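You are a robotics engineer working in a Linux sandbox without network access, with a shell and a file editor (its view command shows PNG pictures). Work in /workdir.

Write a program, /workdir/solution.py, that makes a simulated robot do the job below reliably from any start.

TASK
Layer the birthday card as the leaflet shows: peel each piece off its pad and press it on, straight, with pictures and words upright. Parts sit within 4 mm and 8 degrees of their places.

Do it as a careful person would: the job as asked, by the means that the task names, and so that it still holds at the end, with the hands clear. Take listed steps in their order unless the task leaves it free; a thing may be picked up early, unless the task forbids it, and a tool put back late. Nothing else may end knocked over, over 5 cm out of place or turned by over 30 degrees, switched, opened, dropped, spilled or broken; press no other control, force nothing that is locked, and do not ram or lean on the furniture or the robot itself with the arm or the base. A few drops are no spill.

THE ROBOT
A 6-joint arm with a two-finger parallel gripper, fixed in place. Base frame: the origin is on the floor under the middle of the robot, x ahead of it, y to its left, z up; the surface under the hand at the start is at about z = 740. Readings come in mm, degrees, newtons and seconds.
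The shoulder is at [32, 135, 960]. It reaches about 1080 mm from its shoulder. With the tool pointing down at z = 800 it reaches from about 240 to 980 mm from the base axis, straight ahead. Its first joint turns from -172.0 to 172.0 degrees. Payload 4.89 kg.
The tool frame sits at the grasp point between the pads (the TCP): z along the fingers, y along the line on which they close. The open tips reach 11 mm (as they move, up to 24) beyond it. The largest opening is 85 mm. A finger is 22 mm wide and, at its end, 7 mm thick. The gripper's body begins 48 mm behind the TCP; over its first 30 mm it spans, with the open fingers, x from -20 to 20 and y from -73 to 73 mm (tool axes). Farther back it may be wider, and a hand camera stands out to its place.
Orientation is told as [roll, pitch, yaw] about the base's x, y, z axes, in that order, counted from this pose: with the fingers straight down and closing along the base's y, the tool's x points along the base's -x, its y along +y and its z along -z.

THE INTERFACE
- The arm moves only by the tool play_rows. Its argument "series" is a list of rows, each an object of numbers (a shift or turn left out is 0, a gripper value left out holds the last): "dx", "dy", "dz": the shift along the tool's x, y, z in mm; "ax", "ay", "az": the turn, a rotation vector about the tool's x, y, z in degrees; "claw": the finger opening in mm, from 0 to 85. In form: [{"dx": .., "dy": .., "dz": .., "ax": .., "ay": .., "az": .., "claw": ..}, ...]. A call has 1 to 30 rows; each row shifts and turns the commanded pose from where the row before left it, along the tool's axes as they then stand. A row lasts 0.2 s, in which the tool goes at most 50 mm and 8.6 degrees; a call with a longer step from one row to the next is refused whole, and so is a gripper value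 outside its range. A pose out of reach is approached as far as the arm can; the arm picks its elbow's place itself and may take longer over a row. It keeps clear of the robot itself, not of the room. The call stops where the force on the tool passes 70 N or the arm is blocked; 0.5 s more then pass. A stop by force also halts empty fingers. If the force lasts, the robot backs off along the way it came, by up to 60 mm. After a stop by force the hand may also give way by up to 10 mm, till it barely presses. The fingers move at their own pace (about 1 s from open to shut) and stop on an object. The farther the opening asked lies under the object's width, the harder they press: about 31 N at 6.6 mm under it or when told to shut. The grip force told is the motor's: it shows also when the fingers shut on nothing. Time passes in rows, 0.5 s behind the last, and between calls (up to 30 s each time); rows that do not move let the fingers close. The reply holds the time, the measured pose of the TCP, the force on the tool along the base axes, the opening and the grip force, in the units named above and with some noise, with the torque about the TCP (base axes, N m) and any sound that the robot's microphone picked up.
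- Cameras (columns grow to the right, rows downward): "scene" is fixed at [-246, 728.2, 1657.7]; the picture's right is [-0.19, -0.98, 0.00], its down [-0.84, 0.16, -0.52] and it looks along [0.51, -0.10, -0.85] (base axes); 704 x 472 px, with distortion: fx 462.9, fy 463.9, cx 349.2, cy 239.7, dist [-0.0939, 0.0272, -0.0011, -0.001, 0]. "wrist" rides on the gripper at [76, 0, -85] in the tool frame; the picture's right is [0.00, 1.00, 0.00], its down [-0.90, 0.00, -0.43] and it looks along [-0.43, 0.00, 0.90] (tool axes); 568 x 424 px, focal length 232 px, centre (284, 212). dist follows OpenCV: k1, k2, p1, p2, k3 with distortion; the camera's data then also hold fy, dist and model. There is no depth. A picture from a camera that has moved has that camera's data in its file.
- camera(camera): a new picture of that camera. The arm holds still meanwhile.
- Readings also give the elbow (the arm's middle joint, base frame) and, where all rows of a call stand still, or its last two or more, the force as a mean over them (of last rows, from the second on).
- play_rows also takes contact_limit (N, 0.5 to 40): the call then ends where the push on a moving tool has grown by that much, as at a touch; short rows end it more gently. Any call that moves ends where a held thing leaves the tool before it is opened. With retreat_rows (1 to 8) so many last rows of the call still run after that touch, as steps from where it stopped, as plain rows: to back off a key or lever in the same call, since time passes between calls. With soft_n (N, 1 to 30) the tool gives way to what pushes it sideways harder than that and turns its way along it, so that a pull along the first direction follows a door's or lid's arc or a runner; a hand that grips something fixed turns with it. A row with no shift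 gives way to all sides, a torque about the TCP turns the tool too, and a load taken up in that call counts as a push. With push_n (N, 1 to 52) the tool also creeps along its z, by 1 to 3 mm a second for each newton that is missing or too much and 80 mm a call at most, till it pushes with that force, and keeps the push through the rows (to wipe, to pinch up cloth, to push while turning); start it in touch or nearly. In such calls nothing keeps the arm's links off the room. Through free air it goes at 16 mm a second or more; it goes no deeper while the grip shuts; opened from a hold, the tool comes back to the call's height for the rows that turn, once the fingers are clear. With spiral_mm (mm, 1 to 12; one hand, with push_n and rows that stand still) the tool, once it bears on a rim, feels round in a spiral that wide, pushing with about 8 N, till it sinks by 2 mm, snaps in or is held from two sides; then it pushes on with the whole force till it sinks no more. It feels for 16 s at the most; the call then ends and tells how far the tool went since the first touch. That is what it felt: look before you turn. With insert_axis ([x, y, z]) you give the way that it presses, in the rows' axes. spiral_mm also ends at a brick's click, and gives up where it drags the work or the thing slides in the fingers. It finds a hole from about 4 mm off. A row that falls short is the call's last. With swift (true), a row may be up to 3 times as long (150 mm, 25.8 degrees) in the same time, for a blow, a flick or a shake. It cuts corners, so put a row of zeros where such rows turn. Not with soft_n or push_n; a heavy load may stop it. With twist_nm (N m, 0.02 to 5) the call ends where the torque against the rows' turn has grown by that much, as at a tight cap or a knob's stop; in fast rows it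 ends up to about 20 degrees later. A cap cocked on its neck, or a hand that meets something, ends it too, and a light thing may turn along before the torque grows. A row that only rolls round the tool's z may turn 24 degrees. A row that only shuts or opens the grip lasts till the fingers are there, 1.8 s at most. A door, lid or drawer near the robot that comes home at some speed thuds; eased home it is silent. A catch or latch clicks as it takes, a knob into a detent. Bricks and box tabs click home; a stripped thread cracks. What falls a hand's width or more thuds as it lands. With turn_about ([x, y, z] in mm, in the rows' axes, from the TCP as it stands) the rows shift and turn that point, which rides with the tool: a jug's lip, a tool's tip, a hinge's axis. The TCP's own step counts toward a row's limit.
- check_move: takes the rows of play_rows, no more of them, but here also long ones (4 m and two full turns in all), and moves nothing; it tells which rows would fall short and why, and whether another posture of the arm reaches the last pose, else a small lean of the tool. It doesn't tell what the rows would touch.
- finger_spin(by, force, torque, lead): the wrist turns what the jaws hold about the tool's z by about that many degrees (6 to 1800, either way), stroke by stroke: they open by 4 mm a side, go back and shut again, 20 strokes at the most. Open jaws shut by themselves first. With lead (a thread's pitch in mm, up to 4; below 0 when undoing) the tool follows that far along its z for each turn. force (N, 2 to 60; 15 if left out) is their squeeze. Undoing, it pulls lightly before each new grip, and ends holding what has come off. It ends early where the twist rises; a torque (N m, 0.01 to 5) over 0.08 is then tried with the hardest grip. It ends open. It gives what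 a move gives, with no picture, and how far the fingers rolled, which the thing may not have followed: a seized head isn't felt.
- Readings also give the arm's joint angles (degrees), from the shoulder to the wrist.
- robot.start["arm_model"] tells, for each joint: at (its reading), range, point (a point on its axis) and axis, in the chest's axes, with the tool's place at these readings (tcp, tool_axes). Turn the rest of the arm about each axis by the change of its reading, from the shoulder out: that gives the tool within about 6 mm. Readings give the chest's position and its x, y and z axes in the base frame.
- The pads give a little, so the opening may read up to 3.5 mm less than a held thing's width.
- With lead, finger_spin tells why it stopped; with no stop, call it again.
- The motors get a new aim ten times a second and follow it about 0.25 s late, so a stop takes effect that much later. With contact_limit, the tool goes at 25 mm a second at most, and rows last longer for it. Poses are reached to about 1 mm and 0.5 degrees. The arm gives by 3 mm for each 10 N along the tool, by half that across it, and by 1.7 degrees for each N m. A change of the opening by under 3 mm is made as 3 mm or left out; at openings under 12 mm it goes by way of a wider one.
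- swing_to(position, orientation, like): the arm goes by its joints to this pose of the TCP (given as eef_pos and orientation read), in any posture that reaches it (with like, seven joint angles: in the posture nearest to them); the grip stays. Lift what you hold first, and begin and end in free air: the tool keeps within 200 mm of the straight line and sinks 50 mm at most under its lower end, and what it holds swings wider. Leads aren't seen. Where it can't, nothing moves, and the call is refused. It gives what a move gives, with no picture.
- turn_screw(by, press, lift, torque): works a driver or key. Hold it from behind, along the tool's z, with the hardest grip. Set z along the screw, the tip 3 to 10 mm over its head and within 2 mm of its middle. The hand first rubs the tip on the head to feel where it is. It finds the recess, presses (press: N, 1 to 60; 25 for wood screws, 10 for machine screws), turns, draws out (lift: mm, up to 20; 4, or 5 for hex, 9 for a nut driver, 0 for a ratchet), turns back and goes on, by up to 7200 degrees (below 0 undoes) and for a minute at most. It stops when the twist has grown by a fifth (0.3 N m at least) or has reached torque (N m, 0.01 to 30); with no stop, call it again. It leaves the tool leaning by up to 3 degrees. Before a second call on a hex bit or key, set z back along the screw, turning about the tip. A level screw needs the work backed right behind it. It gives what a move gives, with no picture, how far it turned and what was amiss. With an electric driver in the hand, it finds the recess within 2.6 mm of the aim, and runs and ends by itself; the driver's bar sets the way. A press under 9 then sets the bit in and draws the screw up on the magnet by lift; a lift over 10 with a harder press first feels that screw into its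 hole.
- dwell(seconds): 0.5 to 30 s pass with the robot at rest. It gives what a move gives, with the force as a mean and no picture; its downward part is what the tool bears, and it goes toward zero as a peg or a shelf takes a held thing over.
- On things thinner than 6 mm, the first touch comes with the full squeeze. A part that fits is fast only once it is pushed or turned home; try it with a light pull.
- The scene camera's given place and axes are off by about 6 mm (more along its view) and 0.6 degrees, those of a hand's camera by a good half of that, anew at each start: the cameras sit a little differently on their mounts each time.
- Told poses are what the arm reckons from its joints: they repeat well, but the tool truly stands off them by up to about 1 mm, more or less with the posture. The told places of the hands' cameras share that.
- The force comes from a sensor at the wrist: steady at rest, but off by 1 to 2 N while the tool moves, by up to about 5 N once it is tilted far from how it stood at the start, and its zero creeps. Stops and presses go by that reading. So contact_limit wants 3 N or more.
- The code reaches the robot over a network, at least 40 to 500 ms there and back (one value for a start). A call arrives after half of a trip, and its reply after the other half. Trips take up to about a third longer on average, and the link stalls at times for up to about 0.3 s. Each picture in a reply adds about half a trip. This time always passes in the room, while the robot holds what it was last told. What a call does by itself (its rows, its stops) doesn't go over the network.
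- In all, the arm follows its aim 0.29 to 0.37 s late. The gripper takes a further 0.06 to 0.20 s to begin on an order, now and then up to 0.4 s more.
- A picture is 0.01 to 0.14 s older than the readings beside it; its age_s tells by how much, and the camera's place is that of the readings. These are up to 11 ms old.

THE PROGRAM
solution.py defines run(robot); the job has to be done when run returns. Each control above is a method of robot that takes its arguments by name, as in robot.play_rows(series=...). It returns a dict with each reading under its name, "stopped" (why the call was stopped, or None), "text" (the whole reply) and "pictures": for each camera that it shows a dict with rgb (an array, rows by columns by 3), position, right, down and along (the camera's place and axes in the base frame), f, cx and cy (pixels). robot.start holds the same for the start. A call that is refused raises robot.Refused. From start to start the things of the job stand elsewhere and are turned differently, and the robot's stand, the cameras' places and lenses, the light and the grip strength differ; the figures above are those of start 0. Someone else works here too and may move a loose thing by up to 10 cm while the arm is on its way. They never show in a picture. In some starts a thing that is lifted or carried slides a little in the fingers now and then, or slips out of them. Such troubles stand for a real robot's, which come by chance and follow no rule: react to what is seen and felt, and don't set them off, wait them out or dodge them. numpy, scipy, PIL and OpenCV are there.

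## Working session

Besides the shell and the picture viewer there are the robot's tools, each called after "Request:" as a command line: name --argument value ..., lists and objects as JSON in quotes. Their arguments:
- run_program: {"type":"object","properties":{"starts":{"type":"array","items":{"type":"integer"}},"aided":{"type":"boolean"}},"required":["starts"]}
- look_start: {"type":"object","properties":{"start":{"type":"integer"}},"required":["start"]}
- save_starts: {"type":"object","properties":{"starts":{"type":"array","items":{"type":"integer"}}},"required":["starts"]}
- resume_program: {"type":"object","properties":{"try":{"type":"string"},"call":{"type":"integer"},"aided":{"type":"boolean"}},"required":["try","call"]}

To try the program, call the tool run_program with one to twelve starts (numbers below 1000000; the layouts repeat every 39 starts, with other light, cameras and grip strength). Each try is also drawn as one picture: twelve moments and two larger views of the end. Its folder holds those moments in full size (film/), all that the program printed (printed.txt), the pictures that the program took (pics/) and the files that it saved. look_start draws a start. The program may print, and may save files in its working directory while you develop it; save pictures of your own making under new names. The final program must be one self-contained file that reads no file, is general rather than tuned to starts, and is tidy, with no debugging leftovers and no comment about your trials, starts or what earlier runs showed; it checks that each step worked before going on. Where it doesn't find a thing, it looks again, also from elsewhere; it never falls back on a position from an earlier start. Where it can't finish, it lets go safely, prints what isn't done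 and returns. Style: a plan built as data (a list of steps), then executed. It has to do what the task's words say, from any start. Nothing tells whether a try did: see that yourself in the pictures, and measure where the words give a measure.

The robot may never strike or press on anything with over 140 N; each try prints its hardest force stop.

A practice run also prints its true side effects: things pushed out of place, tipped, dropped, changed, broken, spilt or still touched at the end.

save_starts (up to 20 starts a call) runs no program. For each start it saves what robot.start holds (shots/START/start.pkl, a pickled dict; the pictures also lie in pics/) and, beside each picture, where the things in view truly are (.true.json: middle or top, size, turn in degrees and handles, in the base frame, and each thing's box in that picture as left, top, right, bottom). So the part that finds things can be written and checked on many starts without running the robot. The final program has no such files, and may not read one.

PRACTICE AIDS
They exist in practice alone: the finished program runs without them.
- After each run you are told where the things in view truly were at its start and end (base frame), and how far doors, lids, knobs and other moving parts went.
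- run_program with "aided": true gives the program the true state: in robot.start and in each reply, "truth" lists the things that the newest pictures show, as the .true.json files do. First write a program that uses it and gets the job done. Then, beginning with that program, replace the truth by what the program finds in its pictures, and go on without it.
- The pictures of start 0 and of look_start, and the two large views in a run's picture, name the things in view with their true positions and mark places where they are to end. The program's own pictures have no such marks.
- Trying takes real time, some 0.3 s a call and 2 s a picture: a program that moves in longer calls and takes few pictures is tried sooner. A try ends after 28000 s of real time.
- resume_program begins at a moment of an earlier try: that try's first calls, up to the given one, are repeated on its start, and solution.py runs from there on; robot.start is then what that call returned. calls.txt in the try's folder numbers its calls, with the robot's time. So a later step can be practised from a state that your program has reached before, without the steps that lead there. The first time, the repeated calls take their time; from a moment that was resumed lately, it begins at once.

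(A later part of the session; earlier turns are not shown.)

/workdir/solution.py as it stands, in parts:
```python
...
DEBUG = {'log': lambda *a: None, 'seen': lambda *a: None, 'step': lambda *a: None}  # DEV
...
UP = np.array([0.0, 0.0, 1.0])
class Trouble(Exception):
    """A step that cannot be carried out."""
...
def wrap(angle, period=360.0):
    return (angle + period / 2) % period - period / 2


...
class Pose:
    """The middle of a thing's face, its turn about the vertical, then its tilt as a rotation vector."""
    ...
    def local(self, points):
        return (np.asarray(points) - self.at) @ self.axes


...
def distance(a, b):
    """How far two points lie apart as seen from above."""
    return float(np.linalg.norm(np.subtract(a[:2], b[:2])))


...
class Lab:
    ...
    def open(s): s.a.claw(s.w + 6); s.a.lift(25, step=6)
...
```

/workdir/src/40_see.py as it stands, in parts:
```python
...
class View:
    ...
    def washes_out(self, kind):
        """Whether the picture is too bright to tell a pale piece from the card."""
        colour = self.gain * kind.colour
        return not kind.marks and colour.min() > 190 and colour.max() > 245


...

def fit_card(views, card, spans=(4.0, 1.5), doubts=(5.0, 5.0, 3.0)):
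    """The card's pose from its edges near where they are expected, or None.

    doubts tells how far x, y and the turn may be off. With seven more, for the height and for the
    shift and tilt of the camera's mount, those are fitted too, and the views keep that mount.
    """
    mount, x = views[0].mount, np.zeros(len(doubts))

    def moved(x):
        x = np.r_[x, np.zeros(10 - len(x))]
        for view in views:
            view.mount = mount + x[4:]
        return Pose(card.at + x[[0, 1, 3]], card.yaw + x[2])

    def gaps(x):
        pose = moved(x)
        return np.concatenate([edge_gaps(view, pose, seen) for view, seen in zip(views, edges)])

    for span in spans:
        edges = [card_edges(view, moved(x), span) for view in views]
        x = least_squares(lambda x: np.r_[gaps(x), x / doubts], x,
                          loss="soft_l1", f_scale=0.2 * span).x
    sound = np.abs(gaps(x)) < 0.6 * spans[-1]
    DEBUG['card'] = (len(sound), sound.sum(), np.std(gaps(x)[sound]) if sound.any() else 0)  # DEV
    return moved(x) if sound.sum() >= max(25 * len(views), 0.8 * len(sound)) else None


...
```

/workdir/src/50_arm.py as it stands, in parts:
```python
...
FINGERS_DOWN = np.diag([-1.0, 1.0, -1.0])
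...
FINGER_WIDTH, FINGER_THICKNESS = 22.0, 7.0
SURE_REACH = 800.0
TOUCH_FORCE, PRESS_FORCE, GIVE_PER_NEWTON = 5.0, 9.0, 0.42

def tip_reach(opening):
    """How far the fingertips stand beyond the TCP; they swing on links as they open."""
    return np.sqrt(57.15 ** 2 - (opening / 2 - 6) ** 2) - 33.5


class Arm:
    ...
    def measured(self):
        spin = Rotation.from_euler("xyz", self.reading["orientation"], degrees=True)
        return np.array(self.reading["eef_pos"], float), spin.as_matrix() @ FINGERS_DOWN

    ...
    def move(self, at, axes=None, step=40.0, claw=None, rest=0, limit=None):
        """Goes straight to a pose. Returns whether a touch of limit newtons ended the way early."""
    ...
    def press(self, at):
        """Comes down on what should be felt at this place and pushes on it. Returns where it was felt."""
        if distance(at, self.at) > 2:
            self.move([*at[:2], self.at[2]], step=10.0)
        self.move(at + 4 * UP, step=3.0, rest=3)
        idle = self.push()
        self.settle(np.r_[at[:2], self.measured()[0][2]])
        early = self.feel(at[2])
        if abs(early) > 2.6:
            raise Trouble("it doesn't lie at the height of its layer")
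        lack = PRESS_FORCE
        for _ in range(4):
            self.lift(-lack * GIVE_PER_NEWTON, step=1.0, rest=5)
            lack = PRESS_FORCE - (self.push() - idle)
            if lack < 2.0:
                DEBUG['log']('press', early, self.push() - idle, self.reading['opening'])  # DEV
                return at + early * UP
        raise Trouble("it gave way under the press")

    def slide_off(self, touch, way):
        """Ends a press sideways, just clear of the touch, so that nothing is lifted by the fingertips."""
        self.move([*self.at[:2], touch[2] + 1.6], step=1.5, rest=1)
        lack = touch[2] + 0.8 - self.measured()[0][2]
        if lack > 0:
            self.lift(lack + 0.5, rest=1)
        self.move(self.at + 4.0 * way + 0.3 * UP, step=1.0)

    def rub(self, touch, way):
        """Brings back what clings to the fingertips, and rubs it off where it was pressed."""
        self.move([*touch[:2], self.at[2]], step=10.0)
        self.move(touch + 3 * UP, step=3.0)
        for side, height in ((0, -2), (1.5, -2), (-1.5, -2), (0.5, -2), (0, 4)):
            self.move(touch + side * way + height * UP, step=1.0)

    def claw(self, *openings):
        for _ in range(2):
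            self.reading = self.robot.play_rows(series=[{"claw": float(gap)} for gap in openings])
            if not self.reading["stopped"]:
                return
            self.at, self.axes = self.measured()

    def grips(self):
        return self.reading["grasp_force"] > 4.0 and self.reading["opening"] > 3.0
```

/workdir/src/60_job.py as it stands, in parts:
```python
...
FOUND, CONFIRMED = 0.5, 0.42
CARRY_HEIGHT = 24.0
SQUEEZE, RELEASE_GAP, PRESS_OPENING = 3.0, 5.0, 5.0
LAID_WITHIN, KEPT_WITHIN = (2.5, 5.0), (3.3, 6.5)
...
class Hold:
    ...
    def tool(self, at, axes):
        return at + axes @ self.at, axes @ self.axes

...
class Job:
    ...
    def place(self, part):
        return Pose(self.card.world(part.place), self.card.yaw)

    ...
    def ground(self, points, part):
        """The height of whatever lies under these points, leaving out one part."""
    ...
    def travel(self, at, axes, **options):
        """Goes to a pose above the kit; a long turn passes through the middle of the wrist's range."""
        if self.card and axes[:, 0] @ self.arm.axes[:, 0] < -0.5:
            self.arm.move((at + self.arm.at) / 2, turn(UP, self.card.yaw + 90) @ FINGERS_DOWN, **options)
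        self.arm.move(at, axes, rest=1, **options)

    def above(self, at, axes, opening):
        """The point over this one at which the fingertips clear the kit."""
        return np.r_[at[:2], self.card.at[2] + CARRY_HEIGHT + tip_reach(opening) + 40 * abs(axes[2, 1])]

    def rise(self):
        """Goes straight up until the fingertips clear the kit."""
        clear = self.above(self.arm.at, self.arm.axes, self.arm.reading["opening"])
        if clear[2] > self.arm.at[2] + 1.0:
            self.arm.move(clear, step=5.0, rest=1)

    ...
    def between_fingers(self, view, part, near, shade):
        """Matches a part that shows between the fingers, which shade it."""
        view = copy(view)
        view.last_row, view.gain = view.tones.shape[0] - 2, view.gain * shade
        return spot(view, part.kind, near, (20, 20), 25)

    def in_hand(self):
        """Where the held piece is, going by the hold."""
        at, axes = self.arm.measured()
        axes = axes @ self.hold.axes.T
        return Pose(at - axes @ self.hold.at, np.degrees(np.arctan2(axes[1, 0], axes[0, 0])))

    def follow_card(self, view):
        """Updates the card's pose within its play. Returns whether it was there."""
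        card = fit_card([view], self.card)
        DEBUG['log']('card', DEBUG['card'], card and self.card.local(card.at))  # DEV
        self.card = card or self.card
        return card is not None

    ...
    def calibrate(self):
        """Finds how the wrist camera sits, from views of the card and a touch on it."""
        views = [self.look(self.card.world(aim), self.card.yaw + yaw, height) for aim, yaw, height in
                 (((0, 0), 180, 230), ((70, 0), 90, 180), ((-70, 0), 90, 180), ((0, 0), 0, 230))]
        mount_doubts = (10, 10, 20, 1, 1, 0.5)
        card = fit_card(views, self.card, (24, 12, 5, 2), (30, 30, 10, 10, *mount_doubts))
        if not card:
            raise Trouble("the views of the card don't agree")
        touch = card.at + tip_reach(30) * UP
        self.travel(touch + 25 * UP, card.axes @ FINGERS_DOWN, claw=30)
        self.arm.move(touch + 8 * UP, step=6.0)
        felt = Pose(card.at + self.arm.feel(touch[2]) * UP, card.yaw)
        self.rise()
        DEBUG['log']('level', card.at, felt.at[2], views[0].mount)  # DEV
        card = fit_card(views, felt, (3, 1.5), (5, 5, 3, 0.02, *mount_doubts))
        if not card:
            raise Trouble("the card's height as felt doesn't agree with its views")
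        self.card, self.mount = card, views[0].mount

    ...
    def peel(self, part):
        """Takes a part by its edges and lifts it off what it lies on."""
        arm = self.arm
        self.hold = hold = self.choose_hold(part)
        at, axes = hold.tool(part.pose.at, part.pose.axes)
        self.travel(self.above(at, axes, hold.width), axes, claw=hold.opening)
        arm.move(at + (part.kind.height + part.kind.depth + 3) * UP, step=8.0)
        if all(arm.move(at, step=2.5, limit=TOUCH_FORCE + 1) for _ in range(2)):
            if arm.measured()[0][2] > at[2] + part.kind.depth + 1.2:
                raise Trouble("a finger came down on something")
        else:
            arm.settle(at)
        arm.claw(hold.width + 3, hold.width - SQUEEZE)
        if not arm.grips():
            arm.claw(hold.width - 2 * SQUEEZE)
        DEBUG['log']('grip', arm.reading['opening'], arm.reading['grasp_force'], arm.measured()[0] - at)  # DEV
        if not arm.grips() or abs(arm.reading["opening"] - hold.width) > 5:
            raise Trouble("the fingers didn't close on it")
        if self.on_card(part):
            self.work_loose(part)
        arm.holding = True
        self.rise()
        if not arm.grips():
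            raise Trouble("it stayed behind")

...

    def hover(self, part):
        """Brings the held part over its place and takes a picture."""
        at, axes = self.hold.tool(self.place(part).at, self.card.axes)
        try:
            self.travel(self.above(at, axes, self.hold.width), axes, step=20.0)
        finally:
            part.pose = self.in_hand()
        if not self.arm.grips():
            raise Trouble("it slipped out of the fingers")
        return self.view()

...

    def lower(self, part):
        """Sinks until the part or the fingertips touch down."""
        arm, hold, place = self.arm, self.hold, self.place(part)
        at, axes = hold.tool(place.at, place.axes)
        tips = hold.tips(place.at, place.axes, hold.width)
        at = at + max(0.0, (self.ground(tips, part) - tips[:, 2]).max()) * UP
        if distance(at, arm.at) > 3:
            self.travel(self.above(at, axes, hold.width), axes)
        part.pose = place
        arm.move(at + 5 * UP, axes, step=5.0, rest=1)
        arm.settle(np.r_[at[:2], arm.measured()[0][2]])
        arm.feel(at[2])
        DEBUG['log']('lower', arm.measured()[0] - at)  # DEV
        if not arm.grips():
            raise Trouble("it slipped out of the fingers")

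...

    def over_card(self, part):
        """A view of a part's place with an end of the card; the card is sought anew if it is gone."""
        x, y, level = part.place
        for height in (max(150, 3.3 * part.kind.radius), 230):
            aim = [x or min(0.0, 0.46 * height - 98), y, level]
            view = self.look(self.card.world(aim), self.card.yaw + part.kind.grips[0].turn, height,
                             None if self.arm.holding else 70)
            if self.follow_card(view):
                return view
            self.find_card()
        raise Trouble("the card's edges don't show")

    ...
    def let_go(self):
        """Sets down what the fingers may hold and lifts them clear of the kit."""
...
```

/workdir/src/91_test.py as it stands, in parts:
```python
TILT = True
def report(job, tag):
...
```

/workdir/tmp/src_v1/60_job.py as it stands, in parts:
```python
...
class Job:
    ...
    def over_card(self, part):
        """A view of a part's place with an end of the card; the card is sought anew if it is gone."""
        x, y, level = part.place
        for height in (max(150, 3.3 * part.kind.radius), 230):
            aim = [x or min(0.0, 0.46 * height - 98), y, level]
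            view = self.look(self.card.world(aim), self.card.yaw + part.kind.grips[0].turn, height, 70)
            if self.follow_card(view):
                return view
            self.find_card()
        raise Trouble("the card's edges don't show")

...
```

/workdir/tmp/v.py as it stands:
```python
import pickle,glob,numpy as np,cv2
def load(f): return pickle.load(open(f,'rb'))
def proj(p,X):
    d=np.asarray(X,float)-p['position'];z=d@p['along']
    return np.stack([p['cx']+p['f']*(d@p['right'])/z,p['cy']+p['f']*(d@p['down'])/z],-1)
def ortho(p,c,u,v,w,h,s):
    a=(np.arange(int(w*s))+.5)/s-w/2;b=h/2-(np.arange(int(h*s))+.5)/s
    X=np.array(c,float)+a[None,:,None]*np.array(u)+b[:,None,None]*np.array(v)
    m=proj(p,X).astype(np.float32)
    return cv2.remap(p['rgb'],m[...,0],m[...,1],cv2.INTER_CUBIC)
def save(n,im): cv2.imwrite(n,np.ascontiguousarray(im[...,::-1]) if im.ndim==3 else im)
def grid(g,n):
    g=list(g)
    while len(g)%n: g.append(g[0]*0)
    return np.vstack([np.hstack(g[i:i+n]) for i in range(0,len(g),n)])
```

```bash
cd /workdir; cat exp/lab.py; ls exp; cat exp/mk.sh
```

```text
# ---- lab harness (practice only, needs aided)
import pickle
def fmt(x):
    if isinstance(x, (float, np.floating)): return '%.2f' % x if abs(x) < 1 else '%.1f' % x
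    if isinstance(x, (list, tuple, np.ndarray)): return '[' + ' '.join(fmt(y) for y in x) + ']'
    return str(x)
def P(*a): print(' '.join(fmt(x) for x in a))
class Lab:
    def __init__(s, robot):
        s.r = robot; s.a = Arm(robot); s.n = 0; s.T = None
    def begin(s, claw=70):
        s.a.lift(40, claw=claw); s.pic()
        b = s.t('board'); s.yaw = b['yaw']; s.card = Pose(Pose(np.array(b['centre']), b['yaw']).world([0, -55, 9.0]), b['yaw'])
    def pic(s, name=None):
        r = s.r.camera(camera='wrist'); s.T = r.get('truth'); s.a.reading = {**s.a.reading, 'truth': s.T}
        if name: pickle.dump(dict(pic=r['pictures']['wrist'], truth=s.T), open(f'{s.n:03d}_{name}.pkl', 'wb')); s.n += 1
        return r['pictures']['wrist']
    def t(s, name, near=None):
        T = [t for t in (s.a.reading.get('truth') or s.T) if name in t['name']]
        near = s.a.at if near is None else s.card.world(near)
        return min(T, key=lambda t: distance(t['centre'], near)) if T else None
    def rel(s, name, near=None):
        t = s.t(name, near)
        return t and '%s(%.0f %.0f z%d y%.0f t%d)' % (name[:6], *s.card.local(t['centre'])[:2], t['foot_top_z'][0] - 761, wrap(t['yaw'] - s.yaw), t['tilt'])
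    def F(s): return np.array(s.a.reading.get('mean force', s.a.reading['contact_force'])) @ s.card.axes
    def tcp(s): return s.card.local(s.a.measured()[0]) - tip_reach(s.a.reading['opening']) * UP
    def over(s, xy, z=120, yaw=0, claw=70):
        s.a.move(s.card.world([*xy, z]), turn(UP, s.yaw + yaw) @ FINGERS_DOWN, claw=claw, rest=1)
    def grab(s, name, near, width, tips, gturn=0, room=10):
        """tips: height of the fingertips over the card's face"""
        t = s.t(name, near); a = s.a; s.w = width
        at = np.r_[t['centre'][:2], 761.3 + tips + tip_reach(width)]; R = turn(UP, s.yaw + wrap(t['yaw'] - s.yaw, 180) + gturn) @ FINGERS_DOWN
        a.move(at + 25 * UP, R, claw=width + room, rest=2); a.move(at + 6 * UP, step=8); a.move(at, step=2.5, rest=1); a.settle(at)
        a.claw(width + 3, width - 3)
    def open(s): s.a.claw(s.w + 6); s.a.lift(25, step=6)
    def down(s, xy, tips, yaw=None):
        a = s.a; at = s.card.world([*xy, 0.3 + tips + tip_reach(s.w)]); R = None if yaw is None else turn(UP, s.yaw + yaw) @ FINGERS_DOWN
        a.move(np.r_[at[:2], a.at[2]], R, step=20, rest=1); a.move(at + 4 * UP, step=5, rest=1); a.move(at, step=1.5, rest=1); a.settle(at)
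    def press(s, xy, top, force=9.0, rest=5):
        a = s.a; at = s.card.world([*xy, top + tip_reach(5)])
        a.move(at + 20 * UP, claw=5, rest=3); a.move(at + 4 * UP, step=3, rest=3); idle = a.push(); e = a.feel(at[2])
        a.lift(-force * GIVE_PER_NEWTON, step=1.0, rest=rest); f = a.push() - idle
        a.move([*a.at[:2], at[2] + e + 1.6], step=1.5, rest=1); a.move(a.at + s.card.axes @ [3, 0, .3], step=1); a.lift(22, step=5)
        return f
    def look(L, xy): L.over(xy, 150); L.pic()
    def where(L, name, xy): t = L.t(name, xy); return L.card.local(t['centre'])[:2], t['foot_top_z'][0] - 761
    def lifttest(L):
        a = L.a; at = a.at.copy(); a.lift(4.5, step=2, rest=2); t = L.t('blank'); b = t['foot_top_z'][1] > 762
        a.move(at + UP, step=2, rest=1); return b
    def test(L, tag, name, xy, w, under='blank', way=(1, 0), above=0.7, gturn=0, shear=True):
        a = L.a; L.look(xy); xy, z = L.where(name, xy)
        L.grab(name, xy, w, z + above, gturn); s0 = L.rel(name); u0 = L.rel(under); f0 = L.F()
        at = a.at.copy(); a.lift(4.5, step=2, rest=2)
        bonded = L.t('blank')['foot_top_z'][1] > 762
        P(tag, 'BONDED' if bonded else 'free', s0, u0, f0, '->', L.rel(name), L.rel(under))
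        if bonded:
            a.move(at, step=2, rest=2); a.settle(at); fs = []
            if not shear: return bonded
            for i in range(10):
                a.move(a.at + L.card.axes @ [.8 * way[0], .8 * way[1], 0], rest=2); fs.append(L.F()[:2] @ way)
            a.lift(4.5, step=2, rest=2); P('   shear', fs, L.rel(name), L.rel(under), L.rel('blank'))
        a.lift(20, step=5)
        return bonded
    def fetch(L, name, xy, w, tips=0.5, gturn=0): L.look(xy); L.grab(name, xy, w, tips, gturn); L.a.lift(24, step=5)
    def drop(L, xy, z=24): L.a.move(L.card.world([*xy, z + tip_reach(L.w)]), step=20, rest=1); L.a.claw(L.w + 8)
    def on_card(L):
        T = L.a.reading.get('truth') or L.T; c = [t for t in T if 'blank' in t['name']][0]
        return [(t['name'][:6], int(round(np.linalg.norm(np.subtract(t['centre'], c['centre'])))), t['tilt']) for t in T if t['name'].split()[-1] not in ('board', 'leaflet')]
    def tilttest(L, xy=(-56, 12)):
        a = L.a; L.over((0, 0), 150); L.pic('flat'); P('flat', L.on_card())
        t = L.t('floral', xy); at = np.r_[t['centre'][:2], 761.3 + 0.7 + tip_reach(56)]; R = turn(UP, t['yaw']) @ FINGERS_DOWN
        a.move(at + 30 * UP, R, claw=62, rest=2); a.move(at + 8 * UP, step=8); a.move(at, step=2.5, rest=1); a.settle(at); a.claw(59, 53)
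        a.lift(5, step=2, rest=1); a.lift(150, step=15, rest=1); L.pic('up'); P('up', L.rel('blank'))
        a.move(a.at, turn(L.card.axes[:, 0], 75) @ a.axes, rest=5); L.pic('tilt'); P('tilt', L.on_card())
        L.r.play_rows(series=[{'dz': d} for d in (25, -25, 0, 25, -25, 0)] + [{'dy': d} for d in (30, -30, 0, 30, -30, 0, 0, 0)]); L.pic('shaken'); P('shaken', L.on_card())
    def take(L, name, xy, w, above=1.4, gturn=0):
        a = L.a; L.look(xy); t = L.t(name, xy); xy, z = L.where(name, xy); L.w = w
        at = np.r_[t['centre'][:2], 761.3 + z + above + tip_reach(w)]; R = turn(UP, L.yaw + gturn + (wrap(t['yaw'] - L.yaw, 180) if name != 'rose' else 0)) @ FINGERS_DOWN
        a.move(at + 25 * UP, R, claw=w + 8, rest=2); a.move(at, step=3, rest=1); a.settle(at); a.claw(w + 3, w - 3)
        if z < 2: a.move(a.at + L.card.axes @ [-5 * np.sign(xy[0] + .1), 0, 0], step=1.5)
        a.lift(24, step=5)
    def touch(L, xy, above=1.4, yaw=None):
        a = L.a; at = L.card.world([*xy, 0.3 + above + tip_reach(L.w)]); R = None if yaw is None else turn(UP, L.yaw + yaw) @ FINGERS_DOWN
        a.move(np.r_[at[:2], a.at[2]], R, step=20, rest=1); a.move(at + 5 * UP, step=5, rest=3); L.idle = L.F(); a.settle(np.r_[at[:2], a.measured()[0][2]])
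        return a.feel(at[2])
    def exact(L, at, R):
        a = L.a
        for _ in range(4):
            m, Rm = a.measured(); lack = at - m
            if np.linalg.norm(lack) < .45: break
            aim = a.at + lack; a.move(aim, R @ Rm.T @ a.axes if np.linalg.norm(lack) > 3 else None, rest=1); a.at = aim
        a.at, a.axes = at.copy(), R
    def slidetest(L, items):
        a = L.a; rel = lambda: [L.where(n, xy)[0] - L.where('blank', (0, 0))[0] for n, xy in items]
        L.look((0, -20)); before = rel(); c0 = L.where('blank', (0, 0))[0]
        t = L.t('floral', (0, 12)); at = np.r_[t['centre'][:2], 761.3 + 0.7 + tip_reach(56)]; R = turn(UP, t['yaw']) @ FINGERS_DOWN
        a.move(at + 30 * UP, R, claw=62, rest=2); a.move(at, step=3, rest=1); a.settle(at); a.claw(59, 53)
        a.lift(-1.5, step=1, rest=3); a.lift(5.5, step=1.5, rest=2)
        for k in range(5):
            if L.t('blank')['foot_top_z'][1] > 762: break
            a.move(at - 2 * UP, step=1.5, rest=3); a.lift(6, step=1.5, rest=2)
        else: raise SystemExit('handle does not stick')
        a.move(at + L.card.axes @ [0, -60, 130], step=8)
        ok = L.t('blank')['centre'][2] > 800
        a.move(a.at, turn(L.card.axes[:, 0], -55) @ R, rest=2); a.move(a.at, R)
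        a.move(at + 6 * UP, R, step=10, rest=2)
        for k in range(14):
            t = L.t('blank'); c = L.where('blank', (0, 0))[0]
            if t['foot_top_z'][1] <= 761: break
            jig = np.random.uniform(-.5, .5, 3) * (k > 1)
            aim = np.r_[(a.at - L.card.axes @ [*(c * .8 + jig[:2]), 0])[:2], at[2] + (4 if k == 0 else -.4)]
            a.move(aim, turn(UP, jig[2] - .7 * wrap(t['yaw'] - L.yaw)) @ a.axes, step=2, rest=1); a.at = aim
        a.claw(62); a.lift(25, step=6)
        L.look((0, -20)); after = rel()
        if not ok: L.press((0, 12), 12); return L.slidetest(items)
        return ['held' if np.linalg.norm(p - q) < 3 else 'LOOSE%d' % np.linalg.norm(p - q) for p, q in zip(before, after)], L.rel('blank')
    def bear(L, force):
        a = L.a
        for _ in range(4):
            lack = force - (L.F() - L.idle)[2]
            if lack < .8: break
            a.lift(-lack * .42, step=1, rest=4)
    def retake(L, xy, tips=1.4):
        """rose, wherever it lies on the card; leaves it gripped along y"""
        a = L.a; L.look(xy); p, z = L.where('rose', xy)
        if L.t('rose', xy)['tilt'] > 20: return False
        if z < 2 and p[1] > -38:
            at = L.card.world([p[0], p[1] - 5, .3 + 1.4 + tip_reach(19.5)]); R = turn(UP, L.yaw + 90) @ FINGERS_DOWN; L.w = 19.5
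            a.move(at + 25 * UP, R, claw=28, rest=2); a.move(at, step=3, rest=1); a.claw(22.5, 16.5)
            a.move(at + L.card.axes @ [0, -20, .8], step=4); L.open()
        L.take('rose', xy, 19.5, tips); return True
    def toppress(L, xy, force, claw=5, top=9, off=(0, 0), exit='up', rest=4, lean=0, up=1.5):
        a = L.a; p = L.where('rose', xy)[0]; R = turn(UP, L.yaw) @ turn([0, 1, 0], lean) @ FINGERS_DOWN
        at = L.card.world([*(p + off), top + .3]) - R[:, 2] * tip_reach(claw)
        a.move(at + 12 * UP, R, claw=claw, rest=4); a.move(at + 2.5 * UP, step=3, rest=3); L.idle = L.F(); a.settle(np.r_[at[:2], a.measured()[0][2]])
        for i in range(20):
            f = (L.F() - L.idle)[2]
            if f > force - .6: break
            aim = a.at - UP * (min(1.0, force * .3) if f < 1 else (force - f) * .42); a.move(aim, step=1, rest=rest); a.at = aim
        out = [L.F() - L.idle, L.tcp()[2]]; z = a.measured()[0][2]
        a.move([*a.at[:2], z + 1.8], step=up, rest=1)
        if exit == 'side': a.move(a.at + L.card.axes @ [3, 0, .3], step=1)
        a.lift(10, step=3, rest=1)
        if L.where('rose', xy)[1] > 1:
            out.append('CLING')
        return out
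    def go(L, *ways):
        a = L.a; rows = []
        for at, sp, rs in ways:
            rows += a.rows(at, a.axes, sp, 8) + [{'dz': 0}] * rs; a.at = at
        for i in range(0, len(rows), 30): a.reading = L.r.play_rows(series=rows[i:i + 30])
        if a.reading['stopped']: a.at, a.axes = a.measured()
    def shear(L, name, xy, half, way, z, n=11, step=.5):
        """claw 5; push along card x"""
        a = L.a; p = L.where(name, xy)[0]; W = lambda x, z: L.card.world([x, p[1], z + .5 + tip_reach(5)]); x = p[0] - way * (half + 11 + 2.5)
        a.move(W(x, 22), turn(UP, L.yaw) @ FINGERS_DOWN, rest=1); L.go((W(x, z + 1.3), 5, 3)); f0 = L.F(); fs = []
        for i in range(n):
            L.go((W(x + way * (3.0 + step * i), z + 1.3), 1.0, 2)); fs.append(-way * (L.F() - f0)[0])
        L.go((W(x, z + 1.3), 3, 0), (W(x, 22), 8, 1))
        return fs
    def top(L, name, xy, top, force, rest=6, up=1.9):
        a = L.a; p = L.where(name, xy)[0]; W = lambda z: L.card.world([*p, z + .5 + tip_reach(5)])
        a.move(W(22), turn(UP, L.yaw) @ FINGERS_DOWN, rest=3); f0 = L.F()
        L.go((W(top + 3), 6, 0), (W(top - force * .46), 1.0, rest)); f = L.F() - f0
        L.go((W(top + 2), up, 0), (W(22), 6, 1))
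        return f
e1.py
e10.py
e11.py
e12.py
e13.py
e14.py
e15.py
e16.py
e17.py
e18.py
e19.py
e2.py
e20.py
e3.py
e4.py
e5.py
e6.py
e7.py
e8.py
e9.py
lab.py
mk.sh
#!/bin/bash
cd /workdir; cat src/[1-8]*.py exp/lab.py exp/$1.py > solution.py
```

View /workdir/start0/pics/000_scene.png

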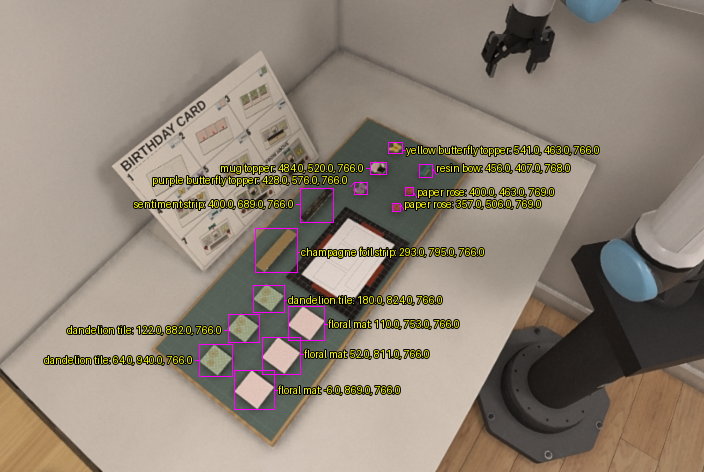

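```bash
cd /workdir && grep -h "^card" runs/042_*/log.txt | awk '{gsub(/[\[\]]/,""); print $2, $3/($2+0.001), $4, $5}' | sort -k2 -n | head -12; echo; grep -h "^hand" runs/042_*/log.txt | sed 's/.*vs truth//' | awk '{gsub(/[\[\]]/,""); print $4}' | sort -n | (head -5; echo ..; tail -5); grep -h "^grip" runs/042_*/log.txt | awk '{print $3}' | sort -n | awk '{a[NR]=$1} END {for(i=1;i<=NR;i+=8) printf "%s ", a[i]; print ""}'; grep -h "^press " runs/042_*/log.txt | awk '{print $2}' | sort -n | awk '{a[NR]=$1} END {for(i=1;i<=NR;i+=8) printf "%s ", a[i]; print a[NR]}'; cat exp/e13.py | head -50; cat tmp/judge.py
```

```text
47 0.617008 0.31 None
92 0.652167 0.36 None
53 0.660365 0.25 None
34 0.676451 0.25 None
93 0.688165 0.33 None
87 0.689647 0.35 None
92 0.695645 0.38 None
53 0.6981 0.28 None
93 0.698917 0.34 None
90 0.699992 0.35 None
57 0.701742 0.13 None
92 0.706514 0.36 None

-179.9
-1.5
-1.1
-1.0
-0.46
..
0.30 5.0 6.5 16.8 17.0 17.2 17.3 17.4 17.6 17.8 18.2 20.8 
-0.51 -0.21 -0.21 -0.11 -0.01 -0.01 -0.01 -0.01 0.09 0.09 0.09 0.19 1.1 1.9
D = dict(claw=0, off=(0, 0), lean=0, lean2=0, depth=4.5, rest=8, slide=0, st=1.0, up=1.9)
VARIANTS = dict(base=dict(claw=5), one=dict(claw=30, off=(0, -18.5)))
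ROUNDS, N = 5, 8
def run(robot):
    L = Lab(robot); a = L.a; L.begin(claw=None); rng = np.random.default_rng(4)
    home = np.array([72, -41]); out = {k: '' for k in VARIANTS}; F = {k: [] for k in VARIANTS}
    def state(): return L.rel('rose'), L.rel('blank'), L.tcp()
    def up(): return L.where('rose', home)[1] > 2.5 or L.t('rose', home)['tilt'] > 4
    def go(*ways):
        rows = []
        for at, R, sp, rs, claw in ways:
            rows += [{**r, 'claw': claw} for r in a.rows(at, R, sp, 8) + [{'dz': 0}] * rs]; a.at, a.axes = at, R
        a.reading = robot.play_rows(series=rows)
        if a.reading['stopped']: a.at, a.axes = a.measured()
    def fresh():
        R = turn(UP, L.yaw) @ FINGERS_DOWN; p = L.where('rose', home)[0]; W = lambda p, z: L.card.world([*p, z + tip_reach(19.5)])
        a.move(W(p, 22), R, claw=30, rest=3); go((W(p, 1.5), R, 4, 1, 30)); a.claw(22.5, 16.5)
        go((W(p + [0, -3], 1.5), R, 1.5, 0, 16.5), (W(p + [0, 3], 1.5), R, 2, 0, 16.5), (W(home, 3), R, 2, 1, 16.5), (W(home, -.5), R, 1, 1, 16.5)); a.claw(24.5); a.lift(22, step=6)
    def series(name, claw, off, lean, lean2, depth, rest, slide, st, **k):
        a.lift(10, step=4)
        R = turn(UP, L.yaw) @ turn([0, 1, 0], lean) @ turn([1, 0, 0], lean2) @ FINGERS_DOWN
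        W = lambda p, z: L.card.world([*(p + off), z]) - R[:, 2] * tip_reach(claw)
        p = L.where('rose', home)[0]
        a.move(W(p, 22), R, claw=claw, rest=5); top = 9.7 + .3 * (claw == 0); L.idle = L.F()
        for i in range(N):
            d = rng.uniform(-1, 1, 2); p = L.where('rose', home)[0]; s = np.sign(home[0] - p[0] + .01)
            if np.linalg.norm(p - home) > 12 or L.t('blank')['tilt'] > 2 or up(): P('astray', name, *state()); return False
            go((W(p + d, top + 3), R, 5, 1, claw), (W(p + d, top - depth), R, st, rest, claw))
            rec = [*(L.tcp()[:2] - p - off), L.tcp()[2], *(L.F() - L.idle), a.reading['opening']]; F[name].append(rec)
            go((W(p + d, top - 1), R, 1, 0, claw), (W(p + d + [1.5 * s, 0], top + 1.5), R, .14, 0, claw))
            if slide:
                a.move(W(p + d, top - 2), step=1, rest=1); d = d + [slide * s, 0]; a.move(W(p + d, top - 2), step=1)
            a.move(W(p + d, top + 4 + (4.5 - depth) * (lean2 != 0)), R, step=k['up'], rest=1)
            open('rec.txt', 'a').write(name + ' ' + ' '.join('%.2f' % x for x in rec + [up()]) + (' ' + fmt(state()) if up() else '') + '\n')
            out[name] += 'X' if up() else '.'
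            for j in range(6):
                if not up(): break
                out[name] += 'r' * (j > 0)
                a.move(W(p + d, top - depth + 2.5), step=1, rest=1); d = d + [3 * (-1) ** j * s, 0]; a.move(W(p + d, top - depth + 2.5), step=1); a.move(W(p + d, top + 8.5 - depth), step=1.5, rest=2)
        out[name] += ' '
        return not up()
    for r in range(ROUNDS):
        if not all(series(name, **{**D, **v}) for name, v in VARIANTS.items()): break
    for name in VARIANTS: P(name, np.mean(F[name], 0)[2:], out[name])
"""judge.py runs/NNN_* : final errors from the last aided truth (dev)"""
import sys; sys.path.insert(0,'tmp')
from v import *; from sol import *
for d in sys.argv[1:]:
    T={}
    T=load(sorted(glob.glob(d+'/*.pkl'))[-1])['truth']
    c=[t for t in T if 'blank' in t['name']][0]; card=Pose(np.array(c['centre']),c['yaw']); out=[]
    for k,x,y,z in LEAFLET:
        L=[t for t in T if k.name.split()[0] in t['name']]
        if not L: out.append('?'); continue
        t=min(L,key=lambda t:distance(card.local(t['centre']),(x,y))); out.append('%.1f/%d'%(distance(card.local(t['centre']),(x,y)),wrap(t['yaw']-card.yaw)))
    print(d,*out)
```

```bash
cd /workdir && for d in runs/042_*; do echo $d $(grep -c "^card" $d/log.txt) $(grep "^card" $d/log.txt | grep -c None) $(grep "^level" $d/log.txt); done; grep -h "^hand" runs/042_*/log.txt | sed 's/.*vs truth//' | awk '{gsub(/[\[\]]/,""); print $4}' | sort -n | tail -5; for d in runs/042_*; do grep "^grip" $d/log.txt | awk '{printf "%s/%s ", $2, $3}'; echo; done; git status 2>/dev/null | head -3; ls -la src
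```

```text
runs/042_start2 66 12 level [243.3 639.8 748.8] 761.7 [4.0 -6.2 10.0 0.25 -0.07 0.13]
runs/042_start3 80 11 level [244.1 640.4 764.3] 762.2 [0.40 -2.3 2.1 0.29 0.15 0.01]
runs/042_start31 56 0 level [576.0 330.4 762.4] 761.4 [1.2 -2.0 5.2 0.49 -0.58 -0.28]
runs/042_start4 58 0 level [314.4 639.7 760.6] 761.6 [-1.9 2.5 0.67 0.05 -0.24 0.08]
runs/042_start5 57 0 level [243.7 638.7 764.9] 762.4 [2.4 3.6 -2.6 0.15 0.16 -0.05]
runs/042_start6 61 0 level [314.3 639.8 760.1] 761.4 [4.1 1.1 -6.1 0.50 0.69 -0.25]
1.2
1.3
1.4
1.8
2.3
56.0/18.0 56.0/17.5 56.0/18.2 56.0/18.4 48.1/17.6 48.1/18.2 48.1/17.7 26.0/16.6 38.8/18.2 26.0/17.4 26.0/17.8 19.2/17.6 38.8/17.7 39.1/17.4 39.1/18.5 
56.0/20.8 56.0/20.9 56.0/17.9 48.1/20.6 48.1/16.4 48.1/17.2 25.9/17.2 38.9/17.5 25.9/20.6 25.9/20.8 18.7/20.9 38.9/20.9 19.3/20.8 19.6/19.8 10.4/0.40 13.7/0.30 19.6/20.3 
56.0/17.1 56.0/16.6 56.0/16.8 48.0/18.2 48.0/17.5 48.0/17.6 26.0/17.4 38.8/16.8 26.0/17.6 26.0/17.8 19.2/16.6 38.8/17.2 39.2/17.4 19.6/17.7 19.6/17.1 
56.0/17.3 50.0/17.0 56.0/17.0 56.0/17.3 56.0/17.1 48.0/16.9 48.0/17.1 42.0/16.8 48.0/17.0 26.0/17.4 38.8/17.0 26.0/17.3 26.0/17.3 18.8/16.8 38.8/17.0 19.5/16.7 19.5/17.3 
56.1/17.3 56.1/17.2 56.1/17.4 48.1/17.3 48.1/17.9 48.1/18.0 26.0/17.4 38.9/16.8 26.0/17.4 26.0/16.6 18.9/17.4 38.9/17.2 19.5/17.5 19.5/17.5 
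55.9/5.0 55.9/6.1 55.9/4.3 48.1/5.2 48.1/6.1 42.1/5.6 26.0/6.5 38.9/19.0 26.0/4.1 26.0/4.9 19.1/20.8 39.1/5.9 38.9/5.6 19.6/4.7 19.6/4.5 19.6/4.5 19.6/5.2 
total 80
drwxr-xr-x 2 agent agent  4096 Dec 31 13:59 .
drwxr-xr-x 9 agent agent  4096 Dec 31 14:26 ..
-rw-r--r-- 1 agent agent   507 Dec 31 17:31 10_head.py
-rw-r--r-- 1 agent agent  4052 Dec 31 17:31 20_kit.py
-rw-r--r-- 1 agent agent  2101 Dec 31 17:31 30_geom.py
-rw-r--r-- 1 agent agent 11332 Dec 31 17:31 40_see.py
-rw-r--r-- 1 agent agent  6387 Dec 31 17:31 50_arm.py
-rw-r--r-- 1 agent agent 24186 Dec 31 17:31 60_job.py
-rw-r--r-- 1 agent agent  2011 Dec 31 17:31 70_plan.py
-rw-r--r-- 1 agent agent  2136 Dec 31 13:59 90_dev.py
-rw-r--r-- 1 agent agent  1565 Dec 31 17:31 91_test.py
-rwxr-xr-x 1 agent agent   311 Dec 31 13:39 make.sh
```

```bash
cd /workdir && cp -r src tmp/src_before_fixes && python3 - <<'EOF'
import re
def sub(path, old, new):
    s = open(path).read(); assert s.count(old) == 1, (path, old, s.count(old)); open(path, 'w').write(s.replace(old, new))
A, J, S = 'src/50_arm.py', 'src/60_job.py', 'src/40_see.py'
sub(A, "TOUCH_FORCE, PRESS_FORCE, GIVE_PER_NEWTON = 5.0, 9.0, 0.42", "TOUCH_FORCE, PRESS_FORCE, FIRM_GRIP, GIVE_PER_NEWTON = 5.0, 7.0, 12.0, 0.42")
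sub(A, """        if distance(at, self.at) > 2:
            self.move([*at[:2], self.at[2]], step=10.0)
        self.move(at + 4 * UP, step=3.0, rest=3)""", """        self.move(at + 5 * UP, step=4.0, rest=3)""")
sub(A, "if abs(early) > 2.6:", "if not -2.6 < early < 3.3:")
s = open(A).read(); i, j = s.index("    def slide_off"), s.index("    def claw")
open(A, 'w').write(s[:i] + '''    def rub(self, touch):
        """Brings back what clings to a fingertip, and rubs it off where it was pressed."""
        self.move(touch + 3 * UP, step=3.0)
        for side, height in ((0, -2), (2.5, -2), (-2.5, -2), (0.5, -2), (0, 4)):
            self.move(touch + side * self.axes[:, 0] + height * UP, step=1.0)

''' + s[j:])
sub(A, """    def grips(self):
        return self.reading["grasp_force"] > 4.0 and""", """    def grips(self, force=4.0):
        return self.reading["grasp_force"] > force and""")

sub(S, "def fit_card(views, card, spans=(4.0, 1.5),", "def fit_card(views, card, spans=(6.0, 2.5),")
sub(S, "0.8 * len(sound))", "0.7 * len(sound))")

sub(J, "SQUEEZE, RELEASE_GAP, PRESS_OPENING = 3.0, 5.0, 5.0", "SQUEEZE, RELEASE_GAP, PRESS_OPENING = 3.0, 5.0, 30.0")
sub(J, "(30, 30, 10, 10, *mount_doubts))", "(30, 30, 10, 0.02, *mount_doubts))")
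sub(J, "self.arm.move(touch + 8 * UP, step=6.0)", "self.arm.move(touch + 15 * UP, step=6.0)")
sub(J, "fit_card(views, felt, (3, 1.5),", "fit_card(views, felt, (8, 3, 1.5),")
sub(J, """        if not arm.grips():
            arm.claw(hold.width - 2 * SQUEEZE)""", """        if not arm.grips(FIRM_GRIP):
            arm.claw(hold.width - 2 * SQUEEZE)""")
s = open(J).read(); i, j = s.index("    def hover"), s.index("    def lower")
open(J, 'w').write(s[:i] + '''    def hover(self, part, pose):
        """Brings the held part over a pose."""
        at, axes = self.hold.tool(pose.at, pose.axes)
        try:
            self.travel(self.above(at, axes, self.hold.width), axes, step=20.0)
        finally:
            part.pose = self.in_hand()
        if not self.arm.grips():
            raise Trouble("it slipped out of the fingers")

    def carry(self, part):
        """Brings the held part over its place, and looks whether it has slid in the fingers."""
        source = part.pose
        self.hover(part, self.place(part))
        view, meant = self.view(), part.pose
        if not self.follow_card(view):
            self.hover(part, source)
            self.let_go()
            self.over_card(part)
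            raise Trouble("the card wasn't where it had been")
        score, pose = self.between_fingers(view, part, meant, 0.68)
        DEBUG['seen']('hand', self, part, score, pose)  # DEV
        at, axes = self.arm.measured()
        ahead = np.cross(UP, axes[:, 1])
        slide, twist = (pose.at - meant.at) @ ahead, wrap(pose.yaw - meant.yaw)
        slide, twist = slide * (not -3 < slide < 4.5), twist * (abs(twist) > 3.5)
        if score > CONFIRMED and (slide or twist):
            DEBUG['log']('SLID', slide, twist)  # DEV
            pose = Pose(meant.at + slide * ahead, meant.yaw + twist)
            self.hold = replace(self.hold, at=pose.local(at), axes=pose.axes.T @ axes)

''' + s[j:])
s = open(J).read(); i, j = s.index("    def press"), s.index("    def over_card")
open(J, 'w').write(s[:i] + '''    def fingertip_on(self, part):
        """The tool's pose with one fingertip on a part and the other over the lower ground beside it."""
        kind, axes = part.kind, self.card.axes @ FINGERS_DOWN
        tip = part.pose.at + (kind.height - kind.face) * UP - 4 * axes[:, 0]
        span = (PRESS_OPENING + FINGER_THICKNESS) * axes[:, 1]
        other = min((tip + span, tip - span), key=lambda at: self.ground(at[None], part)[0])
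        return (tip + other) / 2 + tip_reach(PRESS_OPENING) * UP, axes

    def press(self, part):
        """Presses a part on with a fingertip, until it is seen to stay put as the finger leaves it."""
        for _ in range(6):
            at, axes = self.fingertip_on(part)
            self.travel(self.above(at, axes, PRESS_OPENING), axes, claw=PRESS_OPENING)
            touch = self.arm.press(at)
            self.rise()
            view = self.view()
            self.follow_card(view)
            score, pose = self.between_fingers(view, part, part.pose, 0.9)
            DEBUG['seen']('pressed', self, part, score, pose)  # DEV
            shift = distance(pose.at, part.pose.at) if score > CONFIRMED else np.inf
            if shift < 1.8 or view.washes_out(part.kind):
                return
            DEBUG['log']('MOVED', shift, score)  # DEV
            if shift < 5:
                part.pose = pose
            else:
                self.arm.rub(touch)
        raise Trouble("it doesn't stay down")

''' + s[j:])
sub(J, """part.kind.grips[0].turn, height,
                             None if self.arm.holding else 70)""", "part.kind.grips[0].turn, height, 70)")
sub('src/91_test.py', "TILT = True", "TILT = False")
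EOF
src/make.sh dev && python3 -c "import ast;ast.parse(open('solution.py').read())"
```

```text
(no output)
```

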